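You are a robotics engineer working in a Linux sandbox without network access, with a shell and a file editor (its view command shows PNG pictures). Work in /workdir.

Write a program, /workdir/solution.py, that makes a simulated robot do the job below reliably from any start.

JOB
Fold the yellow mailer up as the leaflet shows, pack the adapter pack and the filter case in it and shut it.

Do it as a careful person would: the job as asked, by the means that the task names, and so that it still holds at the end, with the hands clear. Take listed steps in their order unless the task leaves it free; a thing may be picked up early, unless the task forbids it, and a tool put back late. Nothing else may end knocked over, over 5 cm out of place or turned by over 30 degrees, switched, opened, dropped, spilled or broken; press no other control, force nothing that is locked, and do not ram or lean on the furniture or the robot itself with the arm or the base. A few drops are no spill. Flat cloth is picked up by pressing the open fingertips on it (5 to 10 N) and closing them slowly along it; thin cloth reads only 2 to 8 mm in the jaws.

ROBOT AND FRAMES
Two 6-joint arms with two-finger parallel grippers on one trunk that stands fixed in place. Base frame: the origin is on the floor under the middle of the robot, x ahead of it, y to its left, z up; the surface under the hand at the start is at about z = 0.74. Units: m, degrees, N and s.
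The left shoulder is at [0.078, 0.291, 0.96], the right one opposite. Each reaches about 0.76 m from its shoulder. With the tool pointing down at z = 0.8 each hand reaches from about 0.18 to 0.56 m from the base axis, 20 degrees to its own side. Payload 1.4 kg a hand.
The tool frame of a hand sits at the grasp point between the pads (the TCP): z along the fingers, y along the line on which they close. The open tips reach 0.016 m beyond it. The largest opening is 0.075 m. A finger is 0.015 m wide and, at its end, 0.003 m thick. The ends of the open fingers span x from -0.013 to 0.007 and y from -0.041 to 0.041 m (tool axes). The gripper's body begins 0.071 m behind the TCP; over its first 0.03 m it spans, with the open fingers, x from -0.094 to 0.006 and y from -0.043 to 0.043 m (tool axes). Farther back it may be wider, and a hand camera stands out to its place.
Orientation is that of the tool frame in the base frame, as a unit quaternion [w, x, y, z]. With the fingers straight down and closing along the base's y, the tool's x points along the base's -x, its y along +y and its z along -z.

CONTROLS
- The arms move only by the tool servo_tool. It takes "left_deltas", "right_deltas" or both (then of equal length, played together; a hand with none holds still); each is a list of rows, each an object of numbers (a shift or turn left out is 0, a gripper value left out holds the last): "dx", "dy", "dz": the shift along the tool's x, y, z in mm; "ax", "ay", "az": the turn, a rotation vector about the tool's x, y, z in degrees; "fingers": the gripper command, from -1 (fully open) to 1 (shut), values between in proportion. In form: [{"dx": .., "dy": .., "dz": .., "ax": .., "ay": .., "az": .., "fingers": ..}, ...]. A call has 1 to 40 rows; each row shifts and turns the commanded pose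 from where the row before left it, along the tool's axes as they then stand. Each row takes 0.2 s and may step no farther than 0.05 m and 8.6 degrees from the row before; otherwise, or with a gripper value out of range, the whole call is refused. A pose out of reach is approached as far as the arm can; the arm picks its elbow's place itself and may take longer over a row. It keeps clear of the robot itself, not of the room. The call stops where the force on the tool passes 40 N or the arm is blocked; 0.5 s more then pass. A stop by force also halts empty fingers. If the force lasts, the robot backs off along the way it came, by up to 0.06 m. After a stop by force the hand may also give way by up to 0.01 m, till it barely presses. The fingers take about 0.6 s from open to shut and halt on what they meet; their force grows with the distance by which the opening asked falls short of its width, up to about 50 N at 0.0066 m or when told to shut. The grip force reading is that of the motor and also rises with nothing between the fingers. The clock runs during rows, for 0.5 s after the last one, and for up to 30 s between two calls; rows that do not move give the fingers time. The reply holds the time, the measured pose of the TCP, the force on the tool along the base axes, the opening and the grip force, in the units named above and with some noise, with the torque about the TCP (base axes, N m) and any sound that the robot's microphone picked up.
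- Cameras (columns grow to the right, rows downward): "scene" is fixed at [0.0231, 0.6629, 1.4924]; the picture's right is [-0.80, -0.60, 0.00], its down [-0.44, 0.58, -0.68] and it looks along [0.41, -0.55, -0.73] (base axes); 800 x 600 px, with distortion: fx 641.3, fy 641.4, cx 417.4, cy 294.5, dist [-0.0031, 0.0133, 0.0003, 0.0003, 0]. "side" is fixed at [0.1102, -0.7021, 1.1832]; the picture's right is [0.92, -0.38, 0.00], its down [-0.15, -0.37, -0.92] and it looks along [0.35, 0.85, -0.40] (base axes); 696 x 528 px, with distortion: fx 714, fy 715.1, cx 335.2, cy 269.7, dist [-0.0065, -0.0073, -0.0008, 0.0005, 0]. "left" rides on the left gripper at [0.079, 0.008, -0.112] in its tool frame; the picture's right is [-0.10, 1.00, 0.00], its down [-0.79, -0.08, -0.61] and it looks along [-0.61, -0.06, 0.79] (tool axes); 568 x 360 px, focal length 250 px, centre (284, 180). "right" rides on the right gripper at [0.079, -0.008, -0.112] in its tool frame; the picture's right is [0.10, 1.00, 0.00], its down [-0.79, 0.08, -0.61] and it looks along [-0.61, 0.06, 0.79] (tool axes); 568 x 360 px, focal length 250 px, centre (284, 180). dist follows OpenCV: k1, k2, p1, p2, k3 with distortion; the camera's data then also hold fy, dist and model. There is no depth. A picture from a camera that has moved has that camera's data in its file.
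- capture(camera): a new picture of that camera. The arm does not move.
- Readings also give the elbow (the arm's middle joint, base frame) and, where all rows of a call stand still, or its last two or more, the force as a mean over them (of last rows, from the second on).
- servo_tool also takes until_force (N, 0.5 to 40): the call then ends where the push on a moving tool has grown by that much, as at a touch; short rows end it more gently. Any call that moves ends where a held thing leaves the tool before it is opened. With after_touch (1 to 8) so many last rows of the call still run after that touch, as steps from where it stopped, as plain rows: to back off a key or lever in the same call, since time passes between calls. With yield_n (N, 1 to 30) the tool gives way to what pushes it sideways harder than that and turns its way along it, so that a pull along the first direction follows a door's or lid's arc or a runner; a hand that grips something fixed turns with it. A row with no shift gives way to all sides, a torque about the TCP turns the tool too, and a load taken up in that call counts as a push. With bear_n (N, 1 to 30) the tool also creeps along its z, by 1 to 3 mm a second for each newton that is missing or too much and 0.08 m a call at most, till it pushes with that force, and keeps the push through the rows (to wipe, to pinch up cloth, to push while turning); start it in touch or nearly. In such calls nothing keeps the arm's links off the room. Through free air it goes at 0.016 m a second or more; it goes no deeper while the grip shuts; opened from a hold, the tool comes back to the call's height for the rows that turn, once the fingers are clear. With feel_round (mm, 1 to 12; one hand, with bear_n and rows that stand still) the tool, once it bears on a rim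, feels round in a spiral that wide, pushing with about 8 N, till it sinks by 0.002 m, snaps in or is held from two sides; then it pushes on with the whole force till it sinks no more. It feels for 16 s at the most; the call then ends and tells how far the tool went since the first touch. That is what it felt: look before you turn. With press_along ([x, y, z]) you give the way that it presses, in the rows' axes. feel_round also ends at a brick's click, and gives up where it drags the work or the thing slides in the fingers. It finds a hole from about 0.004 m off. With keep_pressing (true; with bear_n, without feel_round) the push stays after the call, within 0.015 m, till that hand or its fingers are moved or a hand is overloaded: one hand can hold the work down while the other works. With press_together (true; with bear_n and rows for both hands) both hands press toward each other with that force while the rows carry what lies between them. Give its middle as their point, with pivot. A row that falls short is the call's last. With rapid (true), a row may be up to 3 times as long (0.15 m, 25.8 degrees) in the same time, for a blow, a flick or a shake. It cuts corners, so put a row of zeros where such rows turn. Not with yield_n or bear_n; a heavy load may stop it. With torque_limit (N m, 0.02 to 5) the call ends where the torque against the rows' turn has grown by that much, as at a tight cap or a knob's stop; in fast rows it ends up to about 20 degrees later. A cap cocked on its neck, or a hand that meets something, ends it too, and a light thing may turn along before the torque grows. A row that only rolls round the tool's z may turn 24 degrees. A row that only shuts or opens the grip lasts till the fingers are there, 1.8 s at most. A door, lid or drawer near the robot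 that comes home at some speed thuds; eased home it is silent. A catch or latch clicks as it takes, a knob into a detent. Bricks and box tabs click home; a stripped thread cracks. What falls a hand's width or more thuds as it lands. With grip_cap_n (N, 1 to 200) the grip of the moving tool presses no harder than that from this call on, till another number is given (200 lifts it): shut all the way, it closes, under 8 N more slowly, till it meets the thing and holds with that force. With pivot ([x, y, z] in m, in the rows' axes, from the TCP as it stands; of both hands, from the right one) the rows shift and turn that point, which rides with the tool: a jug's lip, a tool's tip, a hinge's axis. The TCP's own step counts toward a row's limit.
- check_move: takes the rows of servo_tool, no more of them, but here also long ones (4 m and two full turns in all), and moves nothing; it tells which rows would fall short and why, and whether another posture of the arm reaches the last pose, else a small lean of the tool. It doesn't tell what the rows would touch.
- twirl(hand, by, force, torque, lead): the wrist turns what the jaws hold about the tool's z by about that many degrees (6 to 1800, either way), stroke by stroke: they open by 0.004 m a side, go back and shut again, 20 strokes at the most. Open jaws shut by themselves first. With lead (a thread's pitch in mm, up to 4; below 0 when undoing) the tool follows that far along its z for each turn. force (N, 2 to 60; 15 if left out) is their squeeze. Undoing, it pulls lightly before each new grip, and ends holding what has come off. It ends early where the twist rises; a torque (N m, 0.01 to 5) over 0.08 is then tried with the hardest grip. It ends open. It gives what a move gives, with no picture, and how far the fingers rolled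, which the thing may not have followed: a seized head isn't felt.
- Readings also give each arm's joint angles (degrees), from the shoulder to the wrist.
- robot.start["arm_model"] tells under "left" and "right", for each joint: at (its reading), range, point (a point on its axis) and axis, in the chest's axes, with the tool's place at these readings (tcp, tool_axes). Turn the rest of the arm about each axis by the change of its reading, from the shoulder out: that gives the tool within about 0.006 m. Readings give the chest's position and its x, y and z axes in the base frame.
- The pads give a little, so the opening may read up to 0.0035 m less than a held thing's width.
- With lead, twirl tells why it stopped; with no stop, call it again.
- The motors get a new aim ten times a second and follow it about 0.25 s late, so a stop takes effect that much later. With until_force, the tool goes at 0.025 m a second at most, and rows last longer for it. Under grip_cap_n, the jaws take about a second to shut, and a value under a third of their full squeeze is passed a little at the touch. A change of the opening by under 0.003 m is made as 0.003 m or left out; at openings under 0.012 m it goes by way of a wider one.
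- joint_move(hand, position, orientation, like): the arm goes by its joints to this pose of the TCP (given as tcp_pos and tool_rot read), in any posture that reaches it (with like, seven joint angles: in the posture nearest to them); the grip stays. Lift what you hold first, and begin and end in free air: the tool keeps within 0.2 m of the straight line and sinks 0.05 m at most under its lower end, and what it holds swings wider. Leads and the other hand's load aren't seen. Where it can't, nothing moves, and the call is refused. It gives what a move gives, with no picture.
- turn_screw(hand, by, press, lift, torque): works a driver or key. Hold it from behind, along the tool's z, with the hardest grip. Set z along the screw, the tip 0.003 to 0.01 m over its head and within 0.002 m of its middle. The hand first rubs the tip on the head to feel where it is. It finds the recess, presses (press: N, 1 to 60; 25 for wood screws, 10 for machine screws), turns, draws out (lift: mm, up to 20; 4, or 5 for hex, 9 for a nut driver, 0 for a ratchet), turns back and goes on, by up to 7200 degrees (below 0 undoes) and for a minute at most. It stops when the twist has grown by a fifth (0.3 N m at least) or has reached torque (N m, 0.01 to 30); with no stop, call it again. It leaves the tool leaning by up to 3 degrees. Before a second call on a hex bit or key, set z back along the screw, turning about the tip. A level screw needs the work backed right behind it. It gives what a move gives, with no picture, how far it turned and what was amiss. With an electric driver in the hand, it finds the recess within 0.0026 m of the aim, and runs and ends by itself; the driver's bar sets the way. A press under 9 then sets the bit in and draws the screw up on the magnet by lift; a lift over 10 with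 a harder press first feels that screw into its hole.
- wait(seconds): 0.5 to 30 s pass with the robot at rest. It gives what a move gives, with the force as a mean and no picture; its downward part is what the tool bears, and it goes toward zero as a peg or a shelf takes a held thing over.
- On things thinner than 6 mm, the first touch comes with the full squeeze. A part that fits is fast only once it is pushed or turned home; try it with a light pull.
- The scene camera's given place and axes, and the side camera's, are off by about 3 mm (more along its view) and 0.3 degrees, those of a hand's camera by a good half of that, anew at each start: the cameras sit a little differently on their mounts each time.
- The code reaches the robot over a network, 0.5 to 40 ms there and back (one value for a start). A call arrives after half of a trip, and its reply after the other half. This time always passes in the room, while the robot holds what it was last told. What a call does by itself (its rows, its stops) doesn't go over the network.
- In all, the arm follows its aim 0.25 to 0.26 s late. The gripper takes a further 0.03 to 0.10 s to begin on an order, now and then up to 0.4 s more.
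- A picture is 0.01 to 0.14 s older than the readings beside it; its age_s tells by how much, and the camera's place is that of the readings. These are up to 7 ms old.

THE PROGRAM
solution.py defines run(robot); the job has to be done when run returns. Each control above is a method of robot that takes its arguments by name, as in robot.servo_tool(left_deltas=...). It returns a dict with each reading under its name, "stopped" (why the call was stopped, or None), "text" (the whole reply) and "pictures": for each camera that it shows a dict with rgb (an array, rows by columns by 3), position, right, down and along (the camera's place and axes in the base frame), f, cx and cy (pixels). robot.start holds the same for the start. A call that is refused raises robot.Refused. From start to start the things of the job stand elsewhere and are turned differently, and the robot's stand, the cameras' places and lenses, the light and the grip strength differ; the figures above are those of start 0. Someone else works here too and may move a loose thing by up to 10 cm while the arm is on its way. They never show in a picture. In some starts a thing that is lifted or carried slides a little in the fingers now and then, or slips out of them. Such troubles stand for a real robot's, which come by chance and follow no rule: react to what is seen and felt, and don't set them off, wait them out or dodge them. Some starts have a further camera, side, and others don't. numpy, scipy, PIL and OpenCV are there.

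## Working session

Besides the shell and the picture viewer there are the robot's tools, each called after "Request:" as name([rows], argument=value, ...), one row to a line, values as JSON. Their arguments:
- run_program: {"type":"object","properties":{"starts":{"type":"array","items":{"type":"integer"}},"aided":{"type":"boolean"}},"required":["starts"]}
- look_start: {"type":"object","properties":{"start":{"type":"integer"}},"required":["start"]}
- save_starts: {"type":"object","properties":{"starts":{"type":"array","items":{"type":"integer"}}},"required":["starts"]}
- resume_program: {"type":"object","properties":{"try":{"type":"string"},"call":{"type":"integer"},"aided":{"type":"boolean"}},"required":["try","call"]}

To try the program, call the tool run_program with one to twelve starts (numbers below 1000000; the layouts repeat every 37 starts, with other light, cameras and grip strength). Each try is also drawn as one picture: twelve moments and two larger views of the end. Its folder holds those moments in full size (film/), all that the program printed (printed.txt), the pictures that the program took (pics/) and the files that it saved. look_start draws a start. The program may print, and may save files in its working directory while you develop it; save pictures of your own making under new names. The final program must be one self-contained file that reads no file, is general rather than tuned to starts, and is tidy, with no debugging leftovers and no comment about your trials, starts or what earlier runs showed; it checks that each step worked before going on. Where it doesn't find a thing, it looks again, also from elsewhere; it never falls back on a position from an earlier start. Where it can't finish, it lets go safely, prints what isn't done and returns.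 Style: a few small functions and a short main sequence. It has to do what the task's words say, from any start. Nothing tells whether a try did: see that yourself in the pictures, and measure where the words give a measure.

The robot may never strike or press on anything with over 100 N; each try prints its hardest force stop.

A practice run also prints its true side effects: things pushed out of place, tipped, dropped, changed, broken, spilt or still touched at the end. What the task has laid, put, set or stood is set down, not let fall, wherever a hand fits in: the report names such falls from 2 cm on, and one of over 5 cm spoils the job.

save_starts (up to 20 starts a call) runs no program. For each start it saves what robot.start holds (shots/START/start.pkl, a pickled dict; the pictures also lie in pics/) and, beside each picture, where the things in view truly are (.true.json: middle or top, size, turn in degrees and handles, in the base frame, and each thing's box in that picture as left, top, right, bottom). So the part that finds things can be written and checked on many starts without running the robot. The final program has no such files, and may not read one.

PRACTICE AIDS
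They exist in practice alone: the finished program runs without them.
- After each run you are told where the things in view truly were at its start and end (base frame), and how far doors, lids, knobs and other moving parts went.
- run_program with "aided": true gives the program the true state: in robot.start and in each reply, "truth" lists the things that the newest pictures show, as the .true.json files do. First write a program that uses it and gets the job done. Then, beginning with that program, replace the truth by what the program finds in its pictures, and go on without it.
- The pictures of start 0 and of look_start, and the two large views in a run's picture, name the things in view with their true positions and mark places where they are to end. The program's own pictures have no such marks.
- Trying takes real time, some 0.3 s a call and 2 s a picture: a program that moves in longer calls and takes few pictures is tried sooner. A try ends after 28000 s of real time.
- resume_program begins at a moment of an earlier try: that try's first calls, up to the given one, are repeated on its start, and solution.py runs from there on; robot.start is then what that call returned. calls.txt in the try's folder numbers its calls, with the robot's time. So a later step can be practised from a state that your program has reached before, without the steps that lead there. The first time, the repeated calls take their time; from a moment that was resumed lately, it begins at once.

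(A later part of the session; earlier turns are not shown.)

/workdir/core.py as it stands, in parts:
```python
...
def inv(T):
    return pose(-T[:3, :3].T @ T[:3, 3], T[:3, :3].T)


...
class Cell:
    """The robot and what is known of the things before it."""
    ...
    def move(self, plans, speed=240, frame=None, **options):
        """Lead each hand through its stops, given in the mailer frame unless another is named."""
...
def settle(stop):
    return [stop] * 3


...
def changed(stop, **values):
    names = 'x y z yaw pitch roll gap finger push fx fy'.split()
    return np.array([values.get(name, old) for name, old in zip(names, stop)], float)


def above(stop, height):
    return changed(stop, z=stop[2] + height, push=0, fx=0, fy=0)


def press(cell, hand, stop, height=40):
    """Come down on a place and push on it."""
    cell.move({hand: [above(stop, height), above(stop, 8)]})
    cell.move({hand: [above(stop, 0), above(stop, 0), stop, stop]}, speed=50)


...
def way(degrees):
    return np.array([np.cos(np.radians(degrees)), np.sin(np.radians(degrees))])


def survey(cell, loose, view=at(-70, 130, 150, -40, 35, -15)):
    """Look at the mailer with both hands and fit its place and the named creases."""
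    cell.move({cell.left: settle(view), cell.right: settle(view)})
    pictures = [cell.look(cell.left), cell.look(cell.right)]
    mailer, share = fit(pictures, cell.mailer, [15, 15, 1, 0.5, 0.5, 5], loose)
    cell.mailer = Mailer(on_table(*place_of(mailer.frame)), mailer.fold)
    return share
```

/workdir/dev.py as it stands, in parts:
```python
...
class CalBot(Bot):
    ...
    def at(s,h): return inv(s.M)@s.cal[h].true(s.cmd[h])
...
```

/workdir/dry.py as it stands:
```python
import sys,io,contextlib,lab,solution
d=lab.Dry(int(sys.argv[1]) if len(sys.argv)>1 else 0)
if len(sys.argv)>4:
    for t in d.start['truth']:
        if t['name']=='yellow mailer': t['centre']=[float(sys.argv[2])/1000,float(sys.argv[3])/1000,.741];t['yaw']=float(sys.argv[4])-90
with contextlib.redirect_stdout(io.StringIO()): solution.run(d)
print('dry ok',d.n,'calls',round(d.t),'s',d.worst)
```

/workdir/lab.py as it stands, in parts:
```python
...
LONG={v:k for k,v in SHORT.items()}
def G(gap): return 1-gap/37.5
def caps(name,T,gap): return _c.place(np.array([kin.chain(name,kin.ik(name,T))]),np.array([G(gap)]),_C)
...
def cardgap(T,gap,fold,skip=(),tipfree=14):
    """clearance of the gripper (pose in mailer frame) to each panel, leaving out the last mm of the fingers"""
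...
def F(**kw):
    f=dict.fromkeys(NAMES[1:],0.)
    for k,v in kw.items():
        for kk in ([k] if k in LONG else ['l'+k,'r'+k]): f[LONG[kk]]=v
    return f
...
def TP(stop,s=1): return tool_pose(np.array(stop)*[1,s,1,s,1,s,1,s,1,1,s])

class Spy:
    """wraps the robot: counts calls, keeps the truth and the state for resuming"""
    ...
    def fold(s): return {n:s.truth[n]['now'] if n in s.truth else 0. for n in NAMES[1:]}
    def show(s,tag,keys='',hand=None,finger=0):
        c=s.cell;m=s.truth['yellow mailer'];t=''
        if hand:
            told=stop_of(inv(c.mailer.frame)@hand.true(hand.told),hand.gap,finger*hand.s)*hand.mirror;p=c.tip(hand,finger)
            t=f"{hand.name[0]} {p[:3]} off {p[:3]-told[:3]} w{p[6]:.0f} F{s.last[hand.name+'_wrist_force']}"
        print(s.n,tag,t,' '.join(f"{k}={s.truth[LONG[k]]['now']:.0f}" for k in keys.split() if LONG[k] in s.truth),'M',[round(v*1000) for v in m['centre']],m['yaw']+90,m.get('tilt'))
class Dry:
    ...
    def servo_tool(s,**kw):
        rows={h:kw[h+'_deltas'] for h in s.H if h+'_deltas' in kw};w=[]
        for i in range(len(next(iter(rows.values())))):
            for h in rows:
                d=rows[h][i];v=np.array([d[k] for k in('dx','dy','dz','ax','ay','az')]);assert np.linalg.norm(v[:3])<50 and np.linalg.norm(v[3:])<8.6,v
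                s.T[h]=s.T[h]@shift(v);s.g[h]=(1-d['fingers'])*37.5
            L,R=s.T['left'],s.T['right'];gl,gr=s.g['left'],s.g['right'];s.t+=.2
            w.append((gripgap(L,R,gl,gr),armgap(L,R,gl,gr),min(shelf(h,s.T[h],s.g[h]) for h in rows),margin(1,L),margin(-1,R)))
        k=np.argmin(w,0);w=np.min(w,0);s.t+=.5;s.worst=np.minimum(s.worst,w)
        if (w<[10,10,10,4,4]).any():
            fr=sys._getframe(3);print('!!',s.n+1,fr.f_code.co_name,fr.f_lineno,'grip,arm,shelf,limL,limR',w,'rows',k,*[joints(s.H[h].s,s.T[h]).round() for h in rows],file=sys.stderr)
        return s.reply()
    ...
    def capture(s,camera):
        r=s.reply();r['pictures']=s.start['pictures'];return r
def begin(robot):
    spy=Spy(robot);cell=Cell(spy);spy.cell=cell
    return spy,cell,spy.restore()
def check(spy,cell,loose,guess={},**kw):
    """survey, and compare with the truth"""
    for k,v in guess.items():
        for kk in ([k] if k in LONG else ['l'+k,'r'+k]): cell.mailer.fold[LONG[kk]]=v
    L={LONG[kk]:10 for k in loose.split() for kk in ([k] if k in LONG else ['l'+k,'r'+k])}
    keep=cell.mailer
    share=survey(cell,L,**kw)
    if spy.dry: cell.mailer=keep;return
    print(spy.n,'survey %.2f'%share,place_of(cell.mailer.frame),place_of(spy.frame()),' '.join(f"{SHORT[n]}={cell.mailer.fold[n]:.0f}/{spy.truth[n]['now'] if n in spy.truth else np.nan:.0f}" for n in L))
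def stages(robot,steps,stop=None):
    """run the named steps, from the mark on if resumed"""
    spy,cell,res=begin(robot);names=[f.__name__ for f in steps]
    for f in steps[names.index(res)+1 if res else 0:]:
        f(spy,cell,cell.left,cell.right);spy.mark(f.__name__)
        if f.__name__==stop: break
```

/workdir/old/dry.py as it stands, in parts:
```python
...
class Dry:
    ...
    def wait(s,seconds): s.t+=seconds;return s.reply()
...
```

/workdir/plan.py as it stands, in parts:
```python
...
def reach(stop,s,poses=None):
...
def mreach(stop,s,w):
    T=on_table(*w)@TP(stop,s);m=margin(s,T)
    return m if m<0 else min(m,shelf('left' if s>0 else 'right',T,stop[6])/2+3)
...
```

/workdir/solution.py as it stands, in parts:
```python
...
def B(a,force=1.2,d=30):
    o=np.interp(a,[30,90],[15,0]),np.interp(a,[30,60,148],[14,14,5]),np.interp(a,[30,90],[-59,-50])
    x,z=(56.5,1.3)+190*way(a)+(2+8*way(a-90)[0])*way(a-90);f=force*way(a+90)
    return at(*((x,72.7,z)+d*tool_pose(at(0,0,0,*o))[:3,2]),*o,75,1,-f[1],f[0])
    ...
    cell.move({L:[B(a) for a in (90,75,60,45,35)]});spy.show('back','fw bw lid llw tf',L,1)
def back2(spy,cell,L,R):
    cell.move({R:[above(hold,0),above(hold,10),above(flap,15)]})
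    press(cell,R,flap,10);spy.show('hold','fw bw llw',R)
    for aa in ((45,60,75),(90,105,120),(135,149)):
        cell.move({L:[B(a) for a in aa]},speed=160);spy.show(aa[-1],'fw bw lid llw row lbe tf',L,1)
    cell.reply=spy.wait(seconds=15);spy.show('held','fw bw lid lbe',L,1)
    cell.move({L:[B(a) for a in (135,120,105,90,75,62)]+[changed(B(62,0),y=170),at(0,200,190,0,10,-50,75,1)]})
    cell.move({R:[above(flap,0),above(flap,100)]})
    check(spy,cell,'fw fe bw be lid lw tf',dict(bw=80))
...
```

View /workdir/runs/047_start0/film.png

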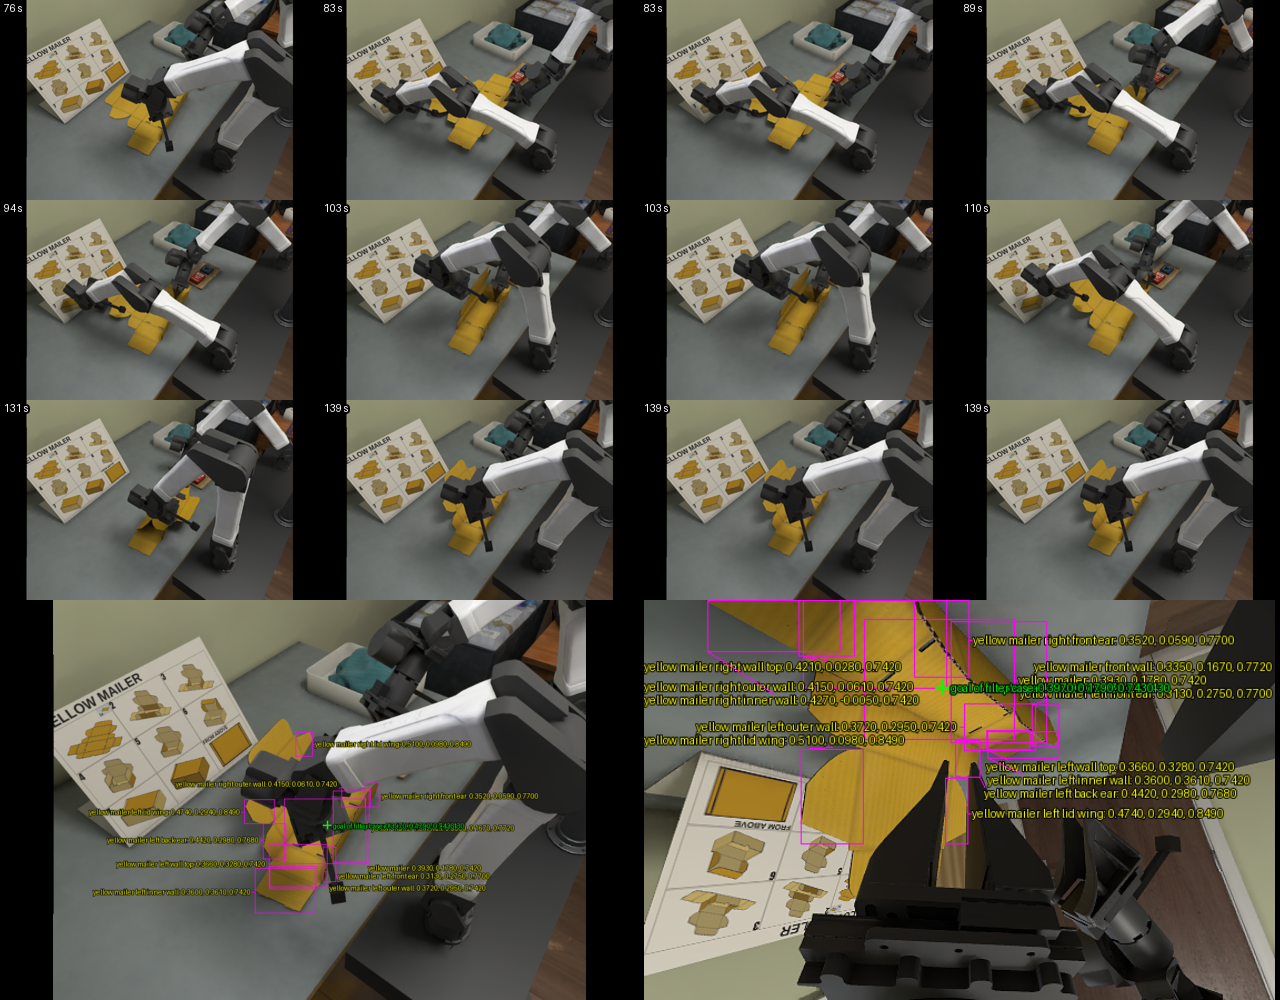

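```bash
cd /workdir; cat > p10.py <<'E'
from plan import *
poses=[(380,270,15),(400,200,10),(380,100,5),(340,150,10),(430,150,10)]
def E(sg,e,o,t,rho=38,z=30):
    u=np.array([-sg*way(e)[1],way(e)[0]]);v=np.array([-sg*way(e)[0],-way(e)[1]])
    return at(*((sg*55,85)+rho*u-t*v),z,*o)
for sg,os_ in ((1,[(-90,40,30),(-75,55,22),(-90,45,15),(-60,45,0),(-45,35,-15)]),(-1,[(-90,35,0),(-80,40,0)])):
  for o in os_:
    print(sg,o)
    for e in (0,30,60,90,120,150):
        f=F(fw=85,bw=85,lbe=e,rbe=0) if sg>0 else F(fw=85,bw=85,lbe=80,lfe=e);k='lbe' if sg>0 else 'lfe'
        for t in range(40,-10,-1):
            if cardgap(TP(E(sg,e,o,t)),0,f,tipfree=-1)[k]<1: break
        st=E(sg,e,o,t);g=cardgap(TP(st),0,f)
        print('  ',e,'t',t,' '.join(f'{a}:{v:.0f}' for a,v in g.items() if v<12 and a!=k),'|',reach(st,1,poses),'|',reach(st,-1,poses))
E
time python p10.py
```

```text
1 (-90, 40, 30)
   0 t 27 llw:-7 | 35(J6) 39(J3) 34(J3) 21(J3) 43(J3) | 57(J3) 67(J2) 57(J3) 60(J3) 68(J2)
   30 t 18  | 32(J6) 32(J3) 26(J3) 14(J3) 35(J3) | 63(J2) 71(J2) 49(J3) 52(J3) 71(J5)
   60 t 14  | 26(J3) 26(J3) 21(J3) 9(J3) 30(J3) | 65(J2) 71(J3) 45(J3) 49(J3) 68(J3)
   90 t 7  | 21(J3) 22(J3) 19(J3) 6(J3) 27(J3) | 64(J2) 72(J4) 46(J3) 50(J3) 69(J3)
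   120 t 3 lfe:10 | 20(J3) 22(J3) 21(J3) 8(J3) 29(J3) | 61(J2) 70(J2) 51(J3) 55(J3) 72(J2)
   150 t 2  | 23(J3) 26(J3) 26(J3) 12(J3) 33(J3) | 55(J3) 66(J2) 56(J3) 61(J3) 69(J2)
1 (-75, 55, 22)
   0 t 27 llw:-10 | 36(J5) 37(J3) 30(J3) 19(J3) 40(J3) | 59(J2) 63(J4) 49(J4) 50(J4) 64(J4)
   30 t 16  | 32(J3) 30(J3) 23(J3) 12(J3) 32(J3) | 64(J2) 57(J4) 43(J3) 45(J4) 58(J4)
   60 t 10  | 26(J3) 24(J3) 17(J3) 6(J3) 26(J3) | 63(J4) 55(J4) 39(J3) 43(J4) 55(J4)
   90 t 6 lfe:11 | 21(J3) 20(J3) 15(J3) 3(J3) 24(J3) | 63(J4) 55(J4) 40(J3) 43(J4) 54(J4)
   120 t 3 lfe:5 | 19(J3) 20(J3) 17(J3) 4(J3) 25(J3) | 62(J2) 58(J4) 43(J4) 45(J4) 56(J4)
   150 t 1  | 21(J3) 23(J3) 21(J3) 8(J3) 29(J3) | 58(J2) 61(J4) 46(J4) 48(J4) 60(J4)
1 (-90, 45, 15)
   0 t 17 llw:3 | 19(J6) 30(J6) 46(J6) 36(J3) 42(J6) | 44(J3) 58(J5) 56(J5) 58(J5) 54(J5)
   30 t 14 llw:10 | 16(J6) 29(J6) 41(J3) 30(J3) 42(J6) | 55(J3) 59(J5) 57(J5) 58(J5) 55(J5)
   60 t 10  | 18(J6) 31(J6) 35(J3) 24(J3) 44(J6) | 61(J2) 60(J5) 55(J3) 57(J3) 56(J5)
   90 t 6  | 23(J6) 36(J6) 32(J3) 20(J3) 42(J3) | 60(J3) 62(J5) 55(J3) 58(J3) 58(J5)
   120 t 4  | 29(J6) 39(J3) 33(J3) 21(J3) 42(J3) | 54(J3) 64(J5) 58(J3) 62(J3) 59(J5)
   150 t 2 llw:10 | 34(J6) 41(J3) 37(J3) 24(J3) 46(J3) | 42(J3) 63(J2) 63(J5) 65(J5) 60(J5)
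1 (-60, 45, 0)
   0 t 22 llw:-37 | 45(J5) 47(J5) 46(J3) 34(J3) 51(J5) | 40(J3) 63(J2) 63(J5) 65(J5) 61(J5)
   30 t 11 llw:-9 | 44(J5) 46(J3) 38(J3) 27(J3) 48(J3) | 55(J3) 66(J5) 59(J3) 61(J3) 62(J5)
   60 t 8 llw:7 | 41(J3) 40(J3) 33(J3) 22(J3) 43(J3) | 60(J3) 68(J5) 55(J3) 58(J3) 63(J5)
   90 t 6 llw:11 | 37(J3) 37(J3) 31(J3) 19(J3) 40(J3) | 59(J3) 70(J5) 55(J3) 59(J3) 65(J5)
   120 t 3 lid:10 llw:7 | 35(J3) 36(J3) 33(J3) 20(J3) 41(J3) | 51(J3) 67(J2) 59(J3) 63(J3) 66(J5)
   150 t 2 lid:-5 tf:5 llw:1 | 37(J3) 39(J3) 37(J3) 23(J3) 45(J3) | 40(J3) 63(J2) 65(J3) 69(J3) 65(J2)
1 (-45, 35, -15)
   0 t 17 llw:-27 | 51(J5) 52(J5) 54(J5) 46(J3) 53(J5) | far 41(J3) 61(J5) 62(J5) 40(J3)
   30 t 9 llw:-38 | 50(J5) 51(J5) 52(J3) 39(J3) 53(J5) | 25(J3) 55(J3) 62(J5) 63(J5) 55(J3)
   60 t 7 llw:-29 | 51(J5) 52(J5) 47(J3) 34(J3) 54(J5) | 34(J3) 60(J3) 63(J5) 65(J5) 61(J3)
   90 t 6 lid:7 llw:-20 | 49(J3) 50(J3) 44(J3) 32(J3) 54(J3) | 33(J3) 60(J3) 65(J5) 66(J5) 62(J3)
   120 t 4 lid:-15 llw:-23 | 48(J3) 50(J3) 46(J3) 32(J3) 55(J3) | 20(J3) 53(J3) 66(J5) 67(J5) 57(J3)
   150 t 5 lid:-35 tf:6 llw:-30 | 50(J3) 53(J3) 49(J3) 35(J3) 57(J5) | far 44(J3) 66(J5) 67(J5) 48(J3)
-1 (-90, 35, 0)
   0 t 12  | 6(J6) 19(J6) 31(J3) 20(J3) 34(J6) | 60(J5) 60(J5) 52(J3) 55(J3) 57(J5)
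   30 t 12  | 8(J6) 20(J6) 36(J3) 25(J3) 33(J6) | 56(J4) 59(J5) 57(J3) 60(J5) 57(J5)
   60 t 10  | 12(J6) 23(J6) 40(J6) 29(J3) 36(J6) | 46(J3) 59(J5) 58(J5) 59(J5) 57(J4)
   90 t 6  | 17(J6) 28(J6) 44(J3) 31(J3) 40(J6) | 34(J3) 57(J4) 59(J5) 60(J5) 55(J4)
   120 t 5  | 22(J6) 33(J6) 43(J3) 30(J3) 44(J6) | 26(J3) 56(J3) 60(J5) 61(J5) 55(J4)
   150 t 2  | 26(J6) 38(J6) 41(J3) 27(J3) 49(J6) | 28(J3) 57(J3) 61(J5) 62(J5) 57(J4)
-1 (-80, 40, 0)
   0 t 12  | 12(J6) 27(J6) 25(J3) 15(J3) 34(J3) | 61(J5) 61(J5) 44(J3) 47(J3) 57(J5)
   30 t 11  | 14(J6) 28(J6) 30(J3) 20(J3) 40(J3) | 60(J5) 60(J5) 49(J3) 52(J3) 56(J5)
   60 t 8  | 19(J6) 32(J6) 34(J3) 23(J3) 44(J3) | 60(J5) 60(J5) 55(J3) 58(J3) 56(J5)
   90 t 6  | 25(J6) 38(J6) 36(J3) 24(J3) 46(J3) | 52(J3) 60(J5) 59(J5) 61(J5) 57(J5)
   120 t 4  | 31(J6) 41(J3) 36(J3) 23(J3) 45(J3) | 47(J3) 62(J5) 61(J5) 62(J5) 58(J5)
   150 t 1 fw:5 | 35(J3) 36(J3) 33(J3) 20(J3) 42(J3) | 49(J3) 63(J5) 61(J3) 64(J5) 60(J5)
real	0m6.583s
user	0m6.177s
sys	0m0.376s
```

```bash
cd /workdir; python - <<'E'
s=open('solution.py').read()
i=s.index('def back2')
s=s[:i]+'''def W(a,r,force,pitch=5):
    x,z=(56.5,1.3)+r*way(a)+5*way(a-90);f=force*way(a+90)
    return at(x,55,z,0,pitch,-50,75,1,-f[1],f[0])
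def back2(spy,cell,L,R):
    cell.move({R:[above(hold,0),above(hold,10),above(flap,15)]})
    press(cell,R,flap,10);spy.show('hold','fw bw llw',R)
    cell.move({L:[B(a) for a in (45,60,75,90,105,120,130)]+[W(126,100,2),W(126,55,3)]},speed=160);spy.show('slid','fw bw lid llw row lbe tf',L,1)
    cell.move({L:[W(135,55,5),W(145,55,11)]},speed=80)
    cell.reply=spy.wait(seconds=15);spy.show('held','fw bw lid lbe',L,1)
    cell.move({L:[W(130,55,3),W(110,55,1),W(90,55,0,0),at(80,70,56,0,0,-50,75,1),at(80,180,70,0,10,-50,75,1)]},speed=160)
    cell.move({R:[above(flap,0),above(flap,100)]})
    check(spy,cell,'fw fe bw be lid lw tf',dict(bw=80))
def E(sg,e,force=1.6,back=0):
    u=np.array([-sg*way(e)[1],way(e)[0]]);v=np.array([-sg*way(e)[0],-way(e)[1]])
    t=np.interp(e,[0,60,90,150],[16 if sg>0 else 11,9,6,2])+back
    return at(*((sg*57,85)+40*u-t*v),26,*((-90,48,13) if sg>0 else (-80,40,0)),0,0,0,*(force*v))
def ears_of(spy,cell,H,O):
    n=H.name[0]
    press(cell,O,flap,60)
    for sg,k in ((1,n+'be'),(-1,n+'fe')):
        s0=E(sg,0,0,16)
        cell.move({H:[changed(s0,y=170,z=85),changed(s0,y=165,z=30),s0]})
        for ee in ((0,30,60,90),(120,150)):
            cell.move({H:[E(sg,e) for e in ee]},speed=80);spy.show(f'{k} {ee[-1]}',f'fw bw {k} {n}lw',H)
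        cell.reply=spy.wait(seconds=6)
        cell.move({H:[E(sg,120,.5),E(sg,90,0),E(sg,60,0),changed(E(sg,60,0),y=135,z=85)]},speed=120);spy.show('off',f'fw bw {k} {n}lw',H)
    cell.move({O:[above(flap,0),above(flap,100)]})
    check(spy,cell,'fw fe bw be lid lw tf',{n+'be':75,n+'fe':75})
def ears1(spy,cell,L,R): ears_of(spy,cell,L,R)
def ears2(spy,cell,L,R): ears_of(spy,cell,R,L)
def run(robot): stages(robot,[cal,caught,front,back1,back2,ears1,ears2])
'''
open('solution.py','w').write(s)
E
python dry.py 0
```

```text
dry ok 74 calls 170 s [24.8 44.2 37.5  2.7 15.1]!! 1 cal 6 grip,arm,shelf,limL,limR [  inf 139.8 172.    2.7  15.1] rows [0 0 0 0 0] [19. 16. 92. 72. 90. 19.]
```

Request:
resume_program(try="runs/047_start0", call=53, aided=true)

```text
start 0: the program ran to its end; ended at 211 s after 43 calls; force stops 0; side effects: none; picture: runs/048_start0/film.png
truly, at the start (base frame, m): yellow mailer middle [0.395, 0.176, 0.741], turned -80.0 degrees; adapter pack middle [0.385, -0.105, 0.753], turned -3.0 degrees; yellow mailer inside top [0.399, 0.177, 0.743], turned -80.0 degrees; filter case middle [0.379, -0.195, 0.752], turned -3.0 degrees; goods tray middle [0.382, -0.15, 0.746], turned -3.0 degrees; yellow mailer right inner wall middle [0.427, -0.007, 0.741], turned to 0.0 degrees (shut 90.0, open 0.0); yellow mailer right front ear middle [0.33, 0.053, 0.741], turned to -0.0 degrees (shut 90.0, open 0.0); yellow mailer right wall top middle [0.422, 0.026, 0.741], turned to 0.0 degrees (shut 90.0, open 0.0); yellow mailer right outer wall middle [0.416, 0.059, 0.741], turned to -0.0 degrees (shut 90.0, open 0.0); yellow mailer front wall middle [0.309, 0.161, 0.741], turned to 0.0 degrees (shut 90.0, open 0.0); yellow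 mailer left front ear middle [0.291, 0.269, 0.741], turned to -0.0 degrees (shut 90.0, open 0.0); yellow mailer left outer wall middle [0.374, 0.293, 0.741], turned to -0.0 degrees (shut 90.0, open 0.0); yellow mailer right back ear middle [0.498, 0.083, 0.741], turned to 0.0 degrees (shut 90.0, open 0.0); yellow mailer back wall middle [0.481, 0.191, 0.741], turned to -0.0 degrees (shut 90.0, open 0.0); yellow mailer left wall top middle [0.368, 0.327, 0.741], turned to 0.0 degrees (shut 90.0, open 0.0); yellow mailer left inner wall middle [0.362, 0.359, 0.741], turned to 0.0 degrees (shut 90.0, open 0.0)
truly, at the end (base frame, m): yellow mailer middle [0.417, 0.176, 0.742], turned -76.0 degrees; adapter pack middle [0.385, -0.106, 0.753], turned -3.0 degrees; yellow mailer inside top [0.421, 0.177, 0.743], turned -76.0 degrees; filter case middle [0.379, -0.196, 0.752], turned -3.0 degrees; yellow mailer right front ear middle [0.386, 0.056, 0.771], turned to 2.1 degrees (shut 90.0, open 0.0); yellow mailer left front ear middle [0.335, 0.269, 0.771], turned to 5.0 degrees (shut 90.0, open 0.0); yellow mailer left lid wing middle [0.463, 0.274, 0.86], turned to 72.0 degrees (shut 90.0, open 0.0); yellow mailer right lid wing middle [0.503, 0.11, 0.859], turned to 70.8 degrees (shut 90.0, open 0.0); yellow mailer left wall top middle [0.381, 0.325, 0.742], turned to -0.4 degrees (shut 90.0, open 0.0); yellow mailer left outer wall middle [0.389, 0.292, 0.742], turned to -0.1 degrees (shut 90.0, open 0.0); yellow mailer left back ear middle [0.436, 0.268, 0.777], turned to 90.2 degrees (shut 90.0, open 0.0); yellow mailer left inner wall middle [0.373, 0.357, 0.741], turned to 0.5 degrees (shut 90.0, open 0.0); yellow mailer front wall middle [0.359, 0.162, 0.772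], turned to 84.4 degrees (shut 90.0, open 0.0); yellow mailer right outer wall middle [0.445, 0.06, 0.742], turned to 0.1 degrees (shut 90.0, open 0.0); yellow mailer right wall top middle [0.453, 0.027, 0.742], turned to 1.0 degrees (shut 90.0, open 0.0); yellow mailer right back ear middle [0.476, 0.103, 0.776], turned to 89.2 degrees (shut 90.0, open 0.0)
truly, parts that move: yellow mailer right inner wall turns from 90 (shut) to 0 (open) degrees: 0 at the start, 0 to 0.9 on the way, 0.7 at the end; yellow mailer right front ear turns from 90 (shut) to 0 (open) degrees: -0 at the start, -6.7 to 3.4 on the way, 2.1 at the end; yellow mailer right wall top turns from 90 (shut) to 0 (open) degrees: 0 at the start, -0.6 to 1.2 on the way, 1 at the end; yellow mailer right outer wall turns from 90 (shut) to 0 (open) degrees: -0 at the start, -0.6 to 6 on the way, 0.1 at the end; yellow mailer front wall turns from 90 (shut) to 0 (open) degrees: 0 at the start, 0 to 113.5 on the way, 84.4 at the end; yellow mailer left front ear turns from 90 (shut) to 0 (open) degrees: -0 at the start, -5.6 to 15.5 on the way, 5 at the end; yellow mailer left outer wall turns from 90 (shut) to 0 (open) degrees: -0 at the start, -5.1 to 4.2 on the way, -0.1 at the end; yellow mailer right back ear turns from 90 (shut) to 0 (open) degrees: 0 at the start, -27.8 to 151.9 on the way, 89.2 at the end
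resumed at back1 53
56 hold r [ -6.4 187.9  -1.4] off [ 19.9 -23.5  24.1] w71 F[-0.4, -3.9, 25.6] fw=84 bw=41 llw=0 M [394, 178, 742] 10.0 0
57 slid l [18.1 53.  50.7] off [-1.5 -3.   4.2] w74 F[1.2, 1.2, 1.8] fw=84 bw=132 lid=1 llw=0 row=-0 lbe=0 tf=-0 M [394, 178, 741] 10.0 0
59 held l [ 4.5 52.4 36.6] off [13.8 -9.3  9.5] w74 F[2.4, 0.8, 7.4] fw=84 bw=148 lid=1 lbe=-28 M [393, 178, 741] 10.0 0
64 survey 0.54 [388.5 165.5  12.5] [387. 170.  13.] fw=83/84 lfe=-5/-6 rfe=-6/-6 bw=87/148 lbe=-12/-12 rbe=-12/-12 lid=-7/0 llw=5/1 rlw=9/0 tf=-4/-0
MARK back2 call 64 t=137.3
68 lbe 90 l [19.4 90.3 28.7] off [2.9 1.6 1.5] w1 F[0.7, 8.0, 1.7] fw=84 bw=92 lbe=89 llw=65 M [388, 170, 753] 13.0 7
69 lbe 150 l [38.4 50.8 27.6] off [-2.2  0.6 -1.2] w0 F[-1.5, 3.0, 1.5] fw=84 bw=82 lbe=154 llw=124 M [389, 170, 754] 12.0 7
71 off l [ 26.8 134.7  83.6] off [-0.1 -0.3 -1.4] w0 F[-0.4, -1.1, -2.3] fw=84 bw=82 lbe=90 llw=72 M [389, 170, 742] 12.0 0
73 lfe 90 l [-41.8  98.   19.9] off [-24.9   9.6  -7.3] w0 F[-8.3, 1.9, 2.6] fw=113 bw=82 lfe=16 llw=72 M [394, 171, 744] 11.0 1
74 lfe 150 l [-47.   55.6  21.7] off [-6.2  5.  -3.5] w0 F[1.3, 1.2, -1.3] fw=102 bw=82 lfe=4 llw=72 M [395, 172, 742] 11.0 0
76 off l [-28.  133.4  84.5] off [-1.1 -1.6 -0.5] w0 F[0.3, -0.2, -2.1] fw=102 bw=82 lfe=6 llw=72 M [401, 174, 742] 9.0 0
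80 survey 0.49 [401.  169.9   8.8] [401. 174.   9.] fw=85/84 lfe=76/6 rfe=-6/-7 bw=81/82 lbe=76/90 rbe=-13/-12 lid=0/0 llw=5/72 rlw=0/0 tf=-1/-0
MARK ears1 call 80 t=174.6
84 rbe 90 r [20.2 91.6 27.5] off [ 3.   3.8 -0.8] w0 F[-1.7, -3.7, 2.0] fw=84 bw=83 rbe=90 rlw=78 M [401, 175, 748] 9.0 4
85 rbe 150 r [40.  51.8 28. ] off [-0.   2.3 -1.7] w0 F[-3.9, -4.8, 2.0] fw=84 bw=77 rbe=152 rlw=122 M [402, 175, 749] 9.0 4
87 off r [ 26.7 135.2  82.8] off [-0.1  0.2 -2.2] w0 F[4.5, 3.5, -2.1] fw=84 bw=77 rbe=89 rlw=71 M [402, 175, 742] 9.0 0
89 rfe 90 r [-32.6  97.   21.4] off [-16.3   9.7  -6.7] w0 F[-6.2, -5.0, 2.1] fw=114 bw=77 rfe=3 rlw=71 M [411, 176, 742] 12.0 0
90 rfe 150 r [-42.   53.2  22.4] off [-2.3  2.9 -3. ] w0 F[1.7, 1.0, 0.9] fw=98 bw=73 rfe=2 rlw=71 M [413, 176, 742] 12.0 0
92 off r [-27.5 133.9  83.8] off [-0.6 -1.1 -1.2] w0 F[-1.8, -1.9, -2.0] fw=84 bw=73 rfe=2 rlw=71 M [417, 176, 742] 14.0 0
96 survey 0.43 [416.9 171.7  13.1] [417. 176.  14.] fw=85/84 lfe=77/5 rfe=77/2 bw=76/73 lbe=74/90 rbe=76/89 lid=-5/0 llw=5/72 rlw=17/71 tf=-1/-0
MARK ears2 call 96 t=211.0
```

```bash
cd /workdir; cat > p10.py <<'E'
from plan import *
poses=[(380,270,15),(400,200,10),(380,100,5),(340,150,10),(430,150,10)]
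def E(sg,e,o,t=5,rho=44,z=12):
    u=np.array([-sg*way(e)[1],way(e)[0]]);v=np.array([-sg*way(e)[0],-way(e)[1]])
    return at(*((sg*57,85)+rho*u-t*v),z,*o)
for sg in (1,-1):
    for e in (0,20,45,70,90,120,145):
        out=[]
        for o in itertools.product(range(-105,16,15),range(-10,51,10),range(-60,41,10)):
            st=E(sg,e,o)
            m=min(mreach(st,s,w) for s in (1,-1) for w in poses)
            if m<4: continue
            c={}
            for wall in (82,92):
                f=F(fw=85,bw=wall,lbe=e,rbe=0) if sg>0 else F(fw=wall,bw=85,lbe=85,lfe=e)
                for k,v in cardgap(TP(st),0,f,tipfree=22).items(): c[k]=min(c.get(k,99),v)
            k='lbe' if sg>0 else 'lfe';own=c.pop(k);k2=min(c,key=c.get)
            if own>0 and c[k2]>3: out.append((min(own,6)+min(c['llw'],25)/2+min(c[k2],10)+min(m,12)/2,o,round(own),k2,round(c[k2]),round(c['llw']),round(m)))
        out.sort(key=lambda t:-t[0]);print(sg,e,len(out),*[t[1:] for t in out[:5]],sep='\n     ')
E
time python p10.py
```

```text
1
     0
     30
     ((-15, 30, -50), 6, 'low', 17, 35, 15)
     ((0, 20, -60), 8, 'lwt', 14, 53, 26)
     ((15, 0, -60), 7, 'lwt', 16, 54, 28)
     ((15, 10, -60), 7, 'lwt', 15, 54, 28)
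     ((15, 20, -60), 8, 'lwt', 14, 53, 26)
1
     20
     41
     ((-15, 30, -50), 8, 'lwt', 16, 29, 31)
     ((0, 10, -60), 11, 'lwt', 15, 53, 21)
     ((0, 10, -50), 7, 'lwt', 19, 38, 19)
     ((0, 20, -60), 11, 'lwt', 14, 52, 26)
     ((0, 20, -50), 7, 'lwt', 18, 37, 33)
1
     45
     34
     ((0, 0, -60), 14, 'liw', 15, 47, 15)
     ((0, 10, -60), 14, 'liw', 15, 44, 26)
     ((0, 10, -50), 10, 'low', 19, 29, 31)
     ((0, 20, -60), 14, 'liw', 14, 42, 26)
     ((0, 20, -50), 10, 'low', 18, 29, 26)
1
     70
     34
     ((0, 0, -60), 18, 'liw', 15, 34, 23)
     ((0, 10, -60), 18, 'liw', 15, 29, 26)
     ((0, 20, -60), 18, 'liw', 14, 27, 25)
     ((15, -10, -50), 14, 'low', 16, 29, 30)
     ((15, 0, -60), 16, 'liw', 15, 43, 20)
1
     90
     30
     ((15, 0, -60), 19, 'liw', 15, 32, 19)
     ((15, 10, -60), 18, 'liw', 15, 27, 15)
     ((15, 20, -60), 18, 'liw', 14, 25, 16)
     ((-90, 50, 20), 5, 'lfe', 9, 26, 13)
     ((0, 0, -60), 21, 'liw', 15, 21, 25)
1
     120
     22
     ((-105, 40, 30), 5, 'lfe', 6, 27, 12)
     ((-90, 50, 20), 7, 'lfe', 6, 23, 13)
     ((15, 0, -60), 13, 'llw', 12, 12, 23)
     ((15, 50, -20), 6, 'lfe', 7, 25, 4)
     ((-90, 40, 20), 2, 'lfe', 7, 24, 15)
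1
     145
     20
     ((-105, 10, 30), 5, 'fw', 9, 25, 17)
     ((-105, 20, 30), 6, 'fw', 12, 20, 18)
     ((-90, 20, 30), 4, 'fw', 8, 30, 19)
     ((-105, 30, 30), 5, 'fw', 14, 17, 16)
     ((-105, 40, 30), 7, 'llw', 14, 14, 15)
-1
     0
     17
     ((-30, 20, -60), 6, 'liw', 14, 37, 8)
     ((-15, 20, -60), 7, 'low', 15, 52, 8)
     ((-45, 30, -50), 4, 'lwt', 16, 28, 14)
     ((-30, 20, -50), 4, 'low', 18, 37, 10)
     ((-30, 10, -50), 3, 'low', 19, 28, 12)
-1
     20
     23
     ((-15, 20, -60), 8, 'lwt', 14, 40, 11)
     ((-15, 0, -60), 9, 'liw', 15, 31, 11)
     ((-15, 10, -60), 9, 'lwt', 15, 34, 8)
     ((-30, 30, -50), 4, 'lwt', 16, 35, 19)
     ((-15, 30, -50), 6, 'lwt', 16, 50, 8)
-1
     45
     47
     ((-15, 30, -50), 8, 'low', 16, 33, 13)
     ((0, -10, -50), 11, 'low', 16, 38, 16)
     ((-15, 40, -40), 6, 'table', 15, 47, 11)
     ((15, -10, -30), 6, 'low', 22, 27, 17)
     ((15, -10, -40), 9, 'low', 19, 43, 11)
-1
     70
     50
     ((-15, 40, -40), 10, 'table', 15, 28, 16)
     ((0, 0, -60), 18, 'liw', 15, 34, 14)
     ((15, -10, -50), 16, 'low', 16, 44, 13)
     ((15, -10, -40), 13, 'low', 19, 27, 18)
     ((0, 20, -60), 18, 'liw', 14, 26, 12)
-1
     90
     52
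     ((15, -10, -50), 17, 'low', 16, 30, 17)
     ((-60, 50, -10), 6, 'lbe', 14, 29, 19)
     ((-75, 50, -10), 6, 'lbe', 12, 24, 13)
     ((-90, 50, 10), 6, 'liw', 18, 50, 11)
     ((-75, 50, 0), 5, 'lbe', 16, 40, 19)
-1
     120
     25
     ((-45, 50, -20), 6, 'table', 13, 25, 15)
     ((-75, 50, -10), 4, 'lbe', 10, 27, 19)
     ((15, 20, -60), 8, 'lbe', 10, 22, 9)
     ((-60, 50, -10), 3, 'fw', 14, 32, 17)
     ((-60, 50, -20), 6, 'lbe', 9, 16, 28)
-1
     145
     8
     ((-60, 50, -20), 5, 'fw', 6, 28, 24)
     ((-75, 50, -20), 5, 'lbe', 6, 23, 13)
     ((-60, 40, -20), 4, 'fw', 7, 20, 29)
     ((-75, 50, -10), 1, 'fw', 7, 40, 23)
     ((-45, 50, -30), 6, 'liw', 4, 21, 22)
real	1m18.787s
user	1m18.298s
sys	0m0.420s
```

```bash
cd /workdir; python - <<'E'
s=open('lab.py').read()
s=s.replace("""        k=np.argmin(w,0);""","""            if s.cell is not None and os.environ.get('CARD'):
                for h in rows:
                    for n,v in cardgap(inv(s.cell.mailer.frame)@s.T[h],s.g[h],s.cell.mailer.fold).items():
                        if v<cg.get(h[0]+':'+n,(4,))[0]: cg[h[0]+':'+n]=(v,i)
        if cg: fr=sys._getframe(3);print('  card',s.n+1,fr.f_code.co_name,fr.f_lineno,' '.join(f'{n}={v:.0f}@{i}' for n,(v,i) in cg.items()),'/',i,file=sys.stderr) if fr.f_code.co_name in os.environ['CARD'] else 0
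        k=np.argmin(w,0);""").replace("in kw};w=[]","in kw};w=[];cg={}")
s=s.replace("spy=Spy(robot);cell=Cell(spy);spy.cell=cell","spy=Spy(robot);cell=Cell(spy);spy.cell=cell\n    if spy.dry: robot.cell=cell")
s=s.replace("def check(spy,cell,loose,guess={},**kw):\n    \"\"\"survey, and compare with the truth\"\"\"\n    for k,v in guess.items():\n        for kk in ([k] if k in LONG else ['l'+k,'r'+k]): cell.mailer.fold[LONG[kk]]=v\n",
"def expect(cell,**guess):\n    for k,v in guess.items():\n        for kk in ([k] if k in LONG else ['l'+k,'r'+k]): cell.mailer.fold[LONG[kk]]=v\ndef check(spy,cell,loose,guess={},**kw):\n    \"\"\"survey, and compare with the truth\"\"\"\n    expect(cell,**guess)\n")
s=s.replace("    share=survey(cell,L,**kw)\n    if spy.dry: cell.mailer=keep;return","    if spy.dry: cell.move({cell.left:settle(kw.get('view',VIEW)),cell.right:settle(kw.get('view',VIEW))});spy.capture(camera='left');spy.capture(camera='right');return\n    share=survey(cell,L,**kw)")
s=s.replace("def G(gap)","VIEW=at(-70,130,150,-40,35,-15)\ndef G(gap)")
open('lab.py','w').write(s)
s=open('solution.py').read()
s=s.replace("""    cell.move({L:[W(130,55,3),W(110,55,1),W(90,55,0,0),at(80,70,56,0,0,-50,75,1),at(80,180,70,0,10,-50,75,1)]},speed=160)
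""","""    cell.move({L:[W(130,55,3),W(110,55,1),W(90,55,0,0)]},speed=160);expect(cell,bw=85,be=-10)
    cell.move({L:[at(85,70,56,0,0,-50,75,1),at(85,160,56,0,0,-50,30,1),at(70,175,60,0,10,-50,0,1),at(0,175,90,0,20,-50,0,1)]})
""")
i=s.index('def E(')
s=s[:i]+'''def E(sg,e,force=2.2,back=0):
    u=np.array([-sg*way(e)[1],way(e)[0]]);v=np.array([-sg*way(e)[0],-way(e)[1]])
    o=(np.interp(e,[0,90],[5,15]),5,-58) if sg>0 else (np.interp(e,[0,45,110],[-15,-15,15]),20,-58)
    t=(5 if sg>0 else np.interp(e,[0,90],[12,4]))+back
    return at(*((sg*57,85)+43*u-t*v),13,*o,0,0,0,*(force*v))
def ears_of(spy,cell,H,O):
    n=H.name[0]
    press(cell,O,flap,60)
    for sg,k in ((1,n+'be'),(-1,n+'fe')):
        s0=E(sg,0,0,25)
        cell.move({H:[changed(s0,x=0 if sg>0 else -50,y=170,z=70),changed(s0,y=160,z=40)]})
        cell.move({H:[changed(s0,y=150),s0]},speed=80)
        for ee in ((0,30,60),(90,),(110,128)):
            cell.move({H:[E(sg,e) for e in ee]},speed=80);spy.show(f'{k} {ee[-1]}',f'fw bw {k} {n}lw',H)
        cell.reply=spy.wait(seconds=10);expect(cell,**{k:75})
        cell.move({H:[E(sg,105,.5),E(sg,85,0),E(sg,65,0),changed(E(sg,65,0),x=sg*20,y=140,z=50)]},speed=120);spy.show('off',f'fw bw {k} {n}lw',H)
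    cell.move({O:[above(flap,0),above(flap,100)]})
    check(spy,cell,'fw fe bw be lid lw tf')
def ears1(spy,cell,L,R): ears_of(spy,cell,L,R)
def ears2(spy,cell,L,R): ears_of(spy,cell,R,L)
def run(robot): stages(robot,[cal,caught,front,back1,back2,ears1,ears2])
'''
open('solution.py','w').write(s)
E
CARD="back2 ears_of check press" python dry.py 0
```

```text
dry ok 83 calls 193 s [24.8 44.2  4.5  2.7 15.1]!! 1 cal 6 grip,arm,shelf,limL,limR [  inf 139.8 172.    2.7  15.1] rows [0 0 0 0 0] [19. 16. 92. 72. 90. 19.]
  card 12 press 484 r:floor=-23@6 r:table=-28@7 r:row=-29@7 r:rbe=2@7 / 8
  card 26 press 484 r:row=-18@6 r:rfe=-13@6 r:table=-17@6 r:fw=1@4 / 7
  card 32 back2 54 r:fw=2@0 r:rfe=-0@0 r:row=-4@0 r:table=-3@0 / 6
  card 34 press 484 r:riw=-15@6 r:table=-19@6 / 7
  card 40 back2 61 r:riw=-5@0 r:table=-4@0 / 4
  card 45 press 484 r:riw=-15@6 r:table=-19@6 / 7
  card 48 ears_of 76 l:lbe=2@0 / 5
  card 50 ears_of 76 l:lbe=-0@1 l:llw=3@1 / 1
  card 52 ears_of 78 l:lbe=-11@0 / 5
!! 53 ears_of 73 grip,arm,shelf,limL,limR [  inf 326.5   4.5  18.1  52.4] rows [0 0 5 3 0] [-35.  43. 117.  60.  40. -70.]
!! 54 ears_of 74 grip,arm,shelf,limL,limR [  inf 313.7   5.6  32.   52.4] rows [0 3 0 0 0] [-29.  45. 122.  47.  37. -63.]
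  card 55 ears_of 76 l:lfe=1@1 / 5
  card 57 ears_of 76 l:lfe=0@2 / 2
  card 59 ears_of 78 l:lfe=-8@0 / 7
  card 60 ears_of 79 r:riw=-5@0 r:table=-4@0 / 4
  card 65 press 484 l:liw=-5@4 l:table=-4@4 / 5
  card 68 ears_of 76 r:rbe=3@0 / 5
  card 70 ears_of 76 r:rbe=-1@1 r:rlw=2@1 / 1
  card 72 ears_of 78 r:rbe=-11@0 / 5
  card 75 ears_of 76 r:rfe=0@1 / 5
  card 77 ears_of 76 r:rfe=0@2 / 2
  card 79 ears_of 78 r:rfe=-9@0 / 7
```

```bash
cd /workdir; sed -i 's/(np.interp(e,\[0,45,110\],\[-15,-15,15\]),20,-58)/(np.interp(e,[0,45,110],[-22,-15,15]),18,-58)/' solution.py; python dry.py 0
```

```text
dry ok 83 calls 194 s [24.8 44.2 22.   2.7 15.1]!! 1 cal 6 grip,arm,shelf,limL,limR [  inf 139.8 172.    2.7  15.1] rows [0 0 0 0 0] [19. 16. 92. 72. 90. 19.]
```

Request:
resume_program(try="runs/047_start0", call=53, aided=true)

```text
start 0: the program ran to its end; ended at 235 s after 52 calls; force stops 0; side effects: none; picture: runs/049_start0/film.png
truly, at the start (base frame, m): yellow mailer middle [0.395, 0.176, 0.741], turned -80.0 degrees; adapter pack middle [0.385, -0.105, 0.753], turned -3.0 degrees; yellow mailer inside top [0.399, 0.177, 0.743], turned -80.0 degrees; filter case middle [0.379, -0.195, 0.752], turned -3.0 degrees; goods tray middle [0.382, -0.15, 0.746], turned -3.0 degrees; yellow mailer right inner wall middle [0.427, -0.007, 0.741], turned to 0.0 degrees (shut 90.0, open 0.0); yellow mailer right front ear middle [0.33, 0.053, 0.741], turned to -0.0 degrees (shut 90.0, open 0.0); yellow mailer right wall top middle [0.422, 0.026, 0.741], turned to 0.0 degrees (shut 90.0, open 0.0); yellow mailer right outer wall middle [0.416, 0.059, 0.741], turned to -0.0 degrees (shut 90.0, open 0.0); yellow mailer front wall middle [0.309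, 0.161, 0.741], turned to 0.0 degrees (shut 90.0, open 0.0); yellow mailer left front ear middle [0.291, 0.269, 0.741], turned to -0.0 degrees (shut 90.0, open 0.0); yellow mailer left outer wall middle [0.374, 0.293, 0.741], turned to -0.0 degrees (shut 90.0, open 0.0); yellow mailer right back ear middle [0.498, 0.083, 0.741], turned to 0.0 degrees (shut 90.0, open 0.0); yellow mailer back wall middle [0.481, 0.191, 0.741], turned to -0.0 degrees (shut 90.0, open 0.0); yellow mailer left wall top middle [0.368, 0.327, 0.741], turned to 0.0 degrees (shut 90.0, open 0.0); yellow mailer left inner wall middle [0.362, 0.359, 0.741], turned to 0.0 degrees (shut 90.0, open 0.0)
truly, at the end (base frame, m): yellow mailer middle [0.396, 0.178, 0.741], turned -79.0 degrees; adapter pack middle [0.385, -0.105, 0.753], turned -3.0 degrees; yellow mailer inside top [0.399, 0.179, 0.743], turned -79.0 degrees; filter case middle [0.379, -0.195, 0.752], turned -3.0 degrees; yellow mailer right front ear middle [0.377, 0.083, 0.774], turned to 79.2 degrees (shut 90.0, open 0.0); yellow mailer left front ear middle [0.343, 0.26, 0.774], turned to 78.5 degrees (shut 90.0, open 0.0); yellow mailer left lid wing middle [0.448, 0.289, 0.857], turned to 0.3 degrees (shut 90.0, open 0.0); yellow mailer right lid wing middle [0.485, 0.094, 0.857], turned to 0.1 degrees (shut 90.0, open 0.0); yellow mailer left back ear middle [0.415, 0.274, 0.774], turned to 77.5 degrees (shut 90.0, open 0.0); yellow mailer right back ear middle [0.448, 0.096, 0.774], turned to 77.8 degrees (shut 90.0, open 0.0); yellow mailer right outer wall middle [0.418, 0.061, 0.742], turned to 0.1 degrees (shut 90.0, open 0.0); yellow mailer left wall top middle [0.367, 0.328, 0.742], turned to -0.5 degrees (shut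 90.0, open 0.0); yellow mailer right wall top middle [0.424, 0.028, 0.742], turned to -0.5 degrees (shut 90.0, open 0.0); yellow mailer left outer wall middle [0.373, 0.295, 0.742], turned to 0.0 degrees (shut 90.0, open 0.0); yellow mailer left inner wall middle [0.361, 0.361, 0.741], turned to 0.4 degrees (shut 90.0, open 0.0); yellow mailer right inner wall middle [0.43, -0.005, 0.742], turned to 0.4 degrees (shut 90.0, open 0.0)
truly, parts that move: yellow mailer right inner wall turns from 90 (shut) to 0 (open) degrees: 0 at the start, 0 to 0.7 on the way, 0.4 at the end; yellow mailer right front ear turns from 90 (shut) to 0 (open) degrees: -0 at the start, -6.4 to 133.7 on the way, 79.2 at the end; yellow mailer right wall top turns from 90 (shut) to 0 (open) degrees: 0 at the start, -0.6 to 0 on the way, -0.5 at the end; yellow mailer right outer wall turns from 90 (shut) to 0 (open) degrees: -0 at the start, -0.1 to 0.9 on the way, 0.1 at the end; yellow mailer front wall turns from 90 (shut) to 0 (open) degrees: 0 at the start, 0 to 89.8 on the way, 82.4 at the end; yellow mailer left front ear turns from 90 (shut) to 0 (open) degrees: -0 at the start, -6 to 132.7 on the way, 78.5 at the end; yellow mailer left outer wall turns from 90 (shut) to 0 (open) degrees: -0 at the start, -0.1 to 0.1 on the way, 0 at the end; yellow mailer right back ear turns from 90 (shut) to 0 (open) degrees: 0 at the start, -27.8 to 131.5 on the way, 77.8 at the end
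 0
65 survey 0.59 [394.5 173.9   9.9] [394. 178.  10.] fw=83/84 lfe=-5/-6 rfe=-5/-6 bw=88/96 lbe=-13/-13 rbe=-13/-13 lid=-0/1 llw=2/0 rlw=1/0 tf=-17/-1
MARK back2 call 65 t=138.9
70 lbe 60 l [ 20.9 110.2  12. ] off [ 2.3  1.8 -2.3] w0 F[3.4, 4.0, -4.1] fw=84 bw=88 lbe=61 llw=0 M [394, 178, 742] 10.0 0
71 lbe 90 l [13.3 89.2 12.1] off [ 0.6  1.2 -2.5] w0 F[0.6, 1.6, 1.0] fw=84 bw=87 lbe=90 llw=0 M [394, 178, 742] 10.0 0
72 lbe 128 l [21.1 62.9 13. ] off [-1.4  1.1 -1.6] w0 F[1.0, 2.4, 0.2] fw=84 bw=83 lbe=130 llw=0 M [394, 178, 742] 10.0 0
74 off l [ 19.8 138.9  49. ] off [-0.2 -1.1 -1. ] w0 F[0.2, -0.1, -0.9] fw=84 bw=82 lbe=78 llw=0 M [394, 179, 742] 10.0 0
77 lfe 60 l [-22.  112.8  12.2] off [-1.2  2.1 -2.4] w0 F[-0.6, 1.1, 1.2] fw=88 bw=82 lfe=62 llw=0 M [394, 179, 742] 10.0 0
78 lfe 90 l [-14.7  89.2  11.3] off [ 0.7  2.2 -3.4] w0 F[1.8, 3.7, -1.4] fw=85 bw=82 lfe=89 llw=0 M [394, 179, 742] 10.0 0
79 lfe 128 l [-23.9  61.1  13. ] off [ 1.8  1.9 -0.8] w0 F[0.6, 2.0, -3.1] fw=81 bw=82 lfe=132 llw=0 M [394, 179, 742] 10.0 0
81 off l [-19.8 138.8  48.7] off [ 0.2 -1.2 -1.3] w0 F[1.0, 0.0, -1.8] fw=81 bw=82 lfe=78 llw=0 M [394, 179, 742] 10.0 0
85 survey 0.54 [395.4 172.9   9.8] [394. 179.  10.] fw=81/81 lfe=75/78 rfe=-6/-6 bw=83/82 lbe=76/78 rbe=-14/-13 lid=1/1 llw=-1/0 rlw=-1/0 tf=-8/-1
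MARK ears1 call 85 t=187.5
90 rbe 60 r [ 21.1 110.5  11. ] off [ 2.3  1.7 -2.9] w0 F[2.0, -0.2, -1.5] fw=81 bw=83 rbe=63 rlw=0 M [395, 179, 742] 11.0 0
91 rbe 90 r [13.7 89.4 12.4] off [ 0.1  1.6 -2.7] w0 F[4.8, 2.1, -4.7] fw=81 bw=83 rbe=89 rlw=0 M [395, 179, 742] 11.0 0
92 rbe 128 r [22.8 61.1 15.1] off [-0.8  0.3 -0.9] w0 F[-4.7, -4.2, 2.9] fw=81 bw=82 rbe=131 rlw=0 M [395, 179, 742] 11.0 0
94 off r [ 20.4 140.2  48.4] off [ 0.4  0.2 -1.6] w0 F[4.1, 1.9, -2.7] fw=81 bw=82 rbe=78 rlw=0 M [395, 178, 742] 11.0 0
97 rfe 60 r [-21.6 111.3  13.6] off [-1.6  0.7 -1.3] w0 F[2.1, -0.9, -1.0] fw=90 bw=82 rfe=63 rlw=0 M [396, 178, 742] 11.0 0
98 rfe 90 r [-13.4  88.4  12.9] off [ 0.8  1.6 -2.3] w0 F[3.6, 1.8, -2.6] fw=85 bw=82 rfe=90 rlw=0 M [396, 178, 742] 11.0 0
99 rfe 128 r [-22.9  61.8  11.7] off [ 2.   2.3 -1.8] w0 F[-0.8, -1.5, -1.0] fw=83 bw=82 rfe=133 rlw=0 M [396, 178, 742] 11.0 0
101 off r [-18.9 140.5  48.6] off [ 1.1  0.5 -1.4] w0 F[3.6, 1.5, -2.6] fw=82 bw=82 rfe=79 rlw=0 M [396, 178, 742] 11.0 0
105 survey 0.55 [397.1 173.   10.3] [396. 178.  11.] fw=82/82 lfe=74/78 rfe=79/79 bw=82/82 lbe=77/78 rbe=77/78 lid=-0/1 llw=1/0 rlw=-0/0 tf=-2/-1
MARK ears2 call 105 t=235.2
```

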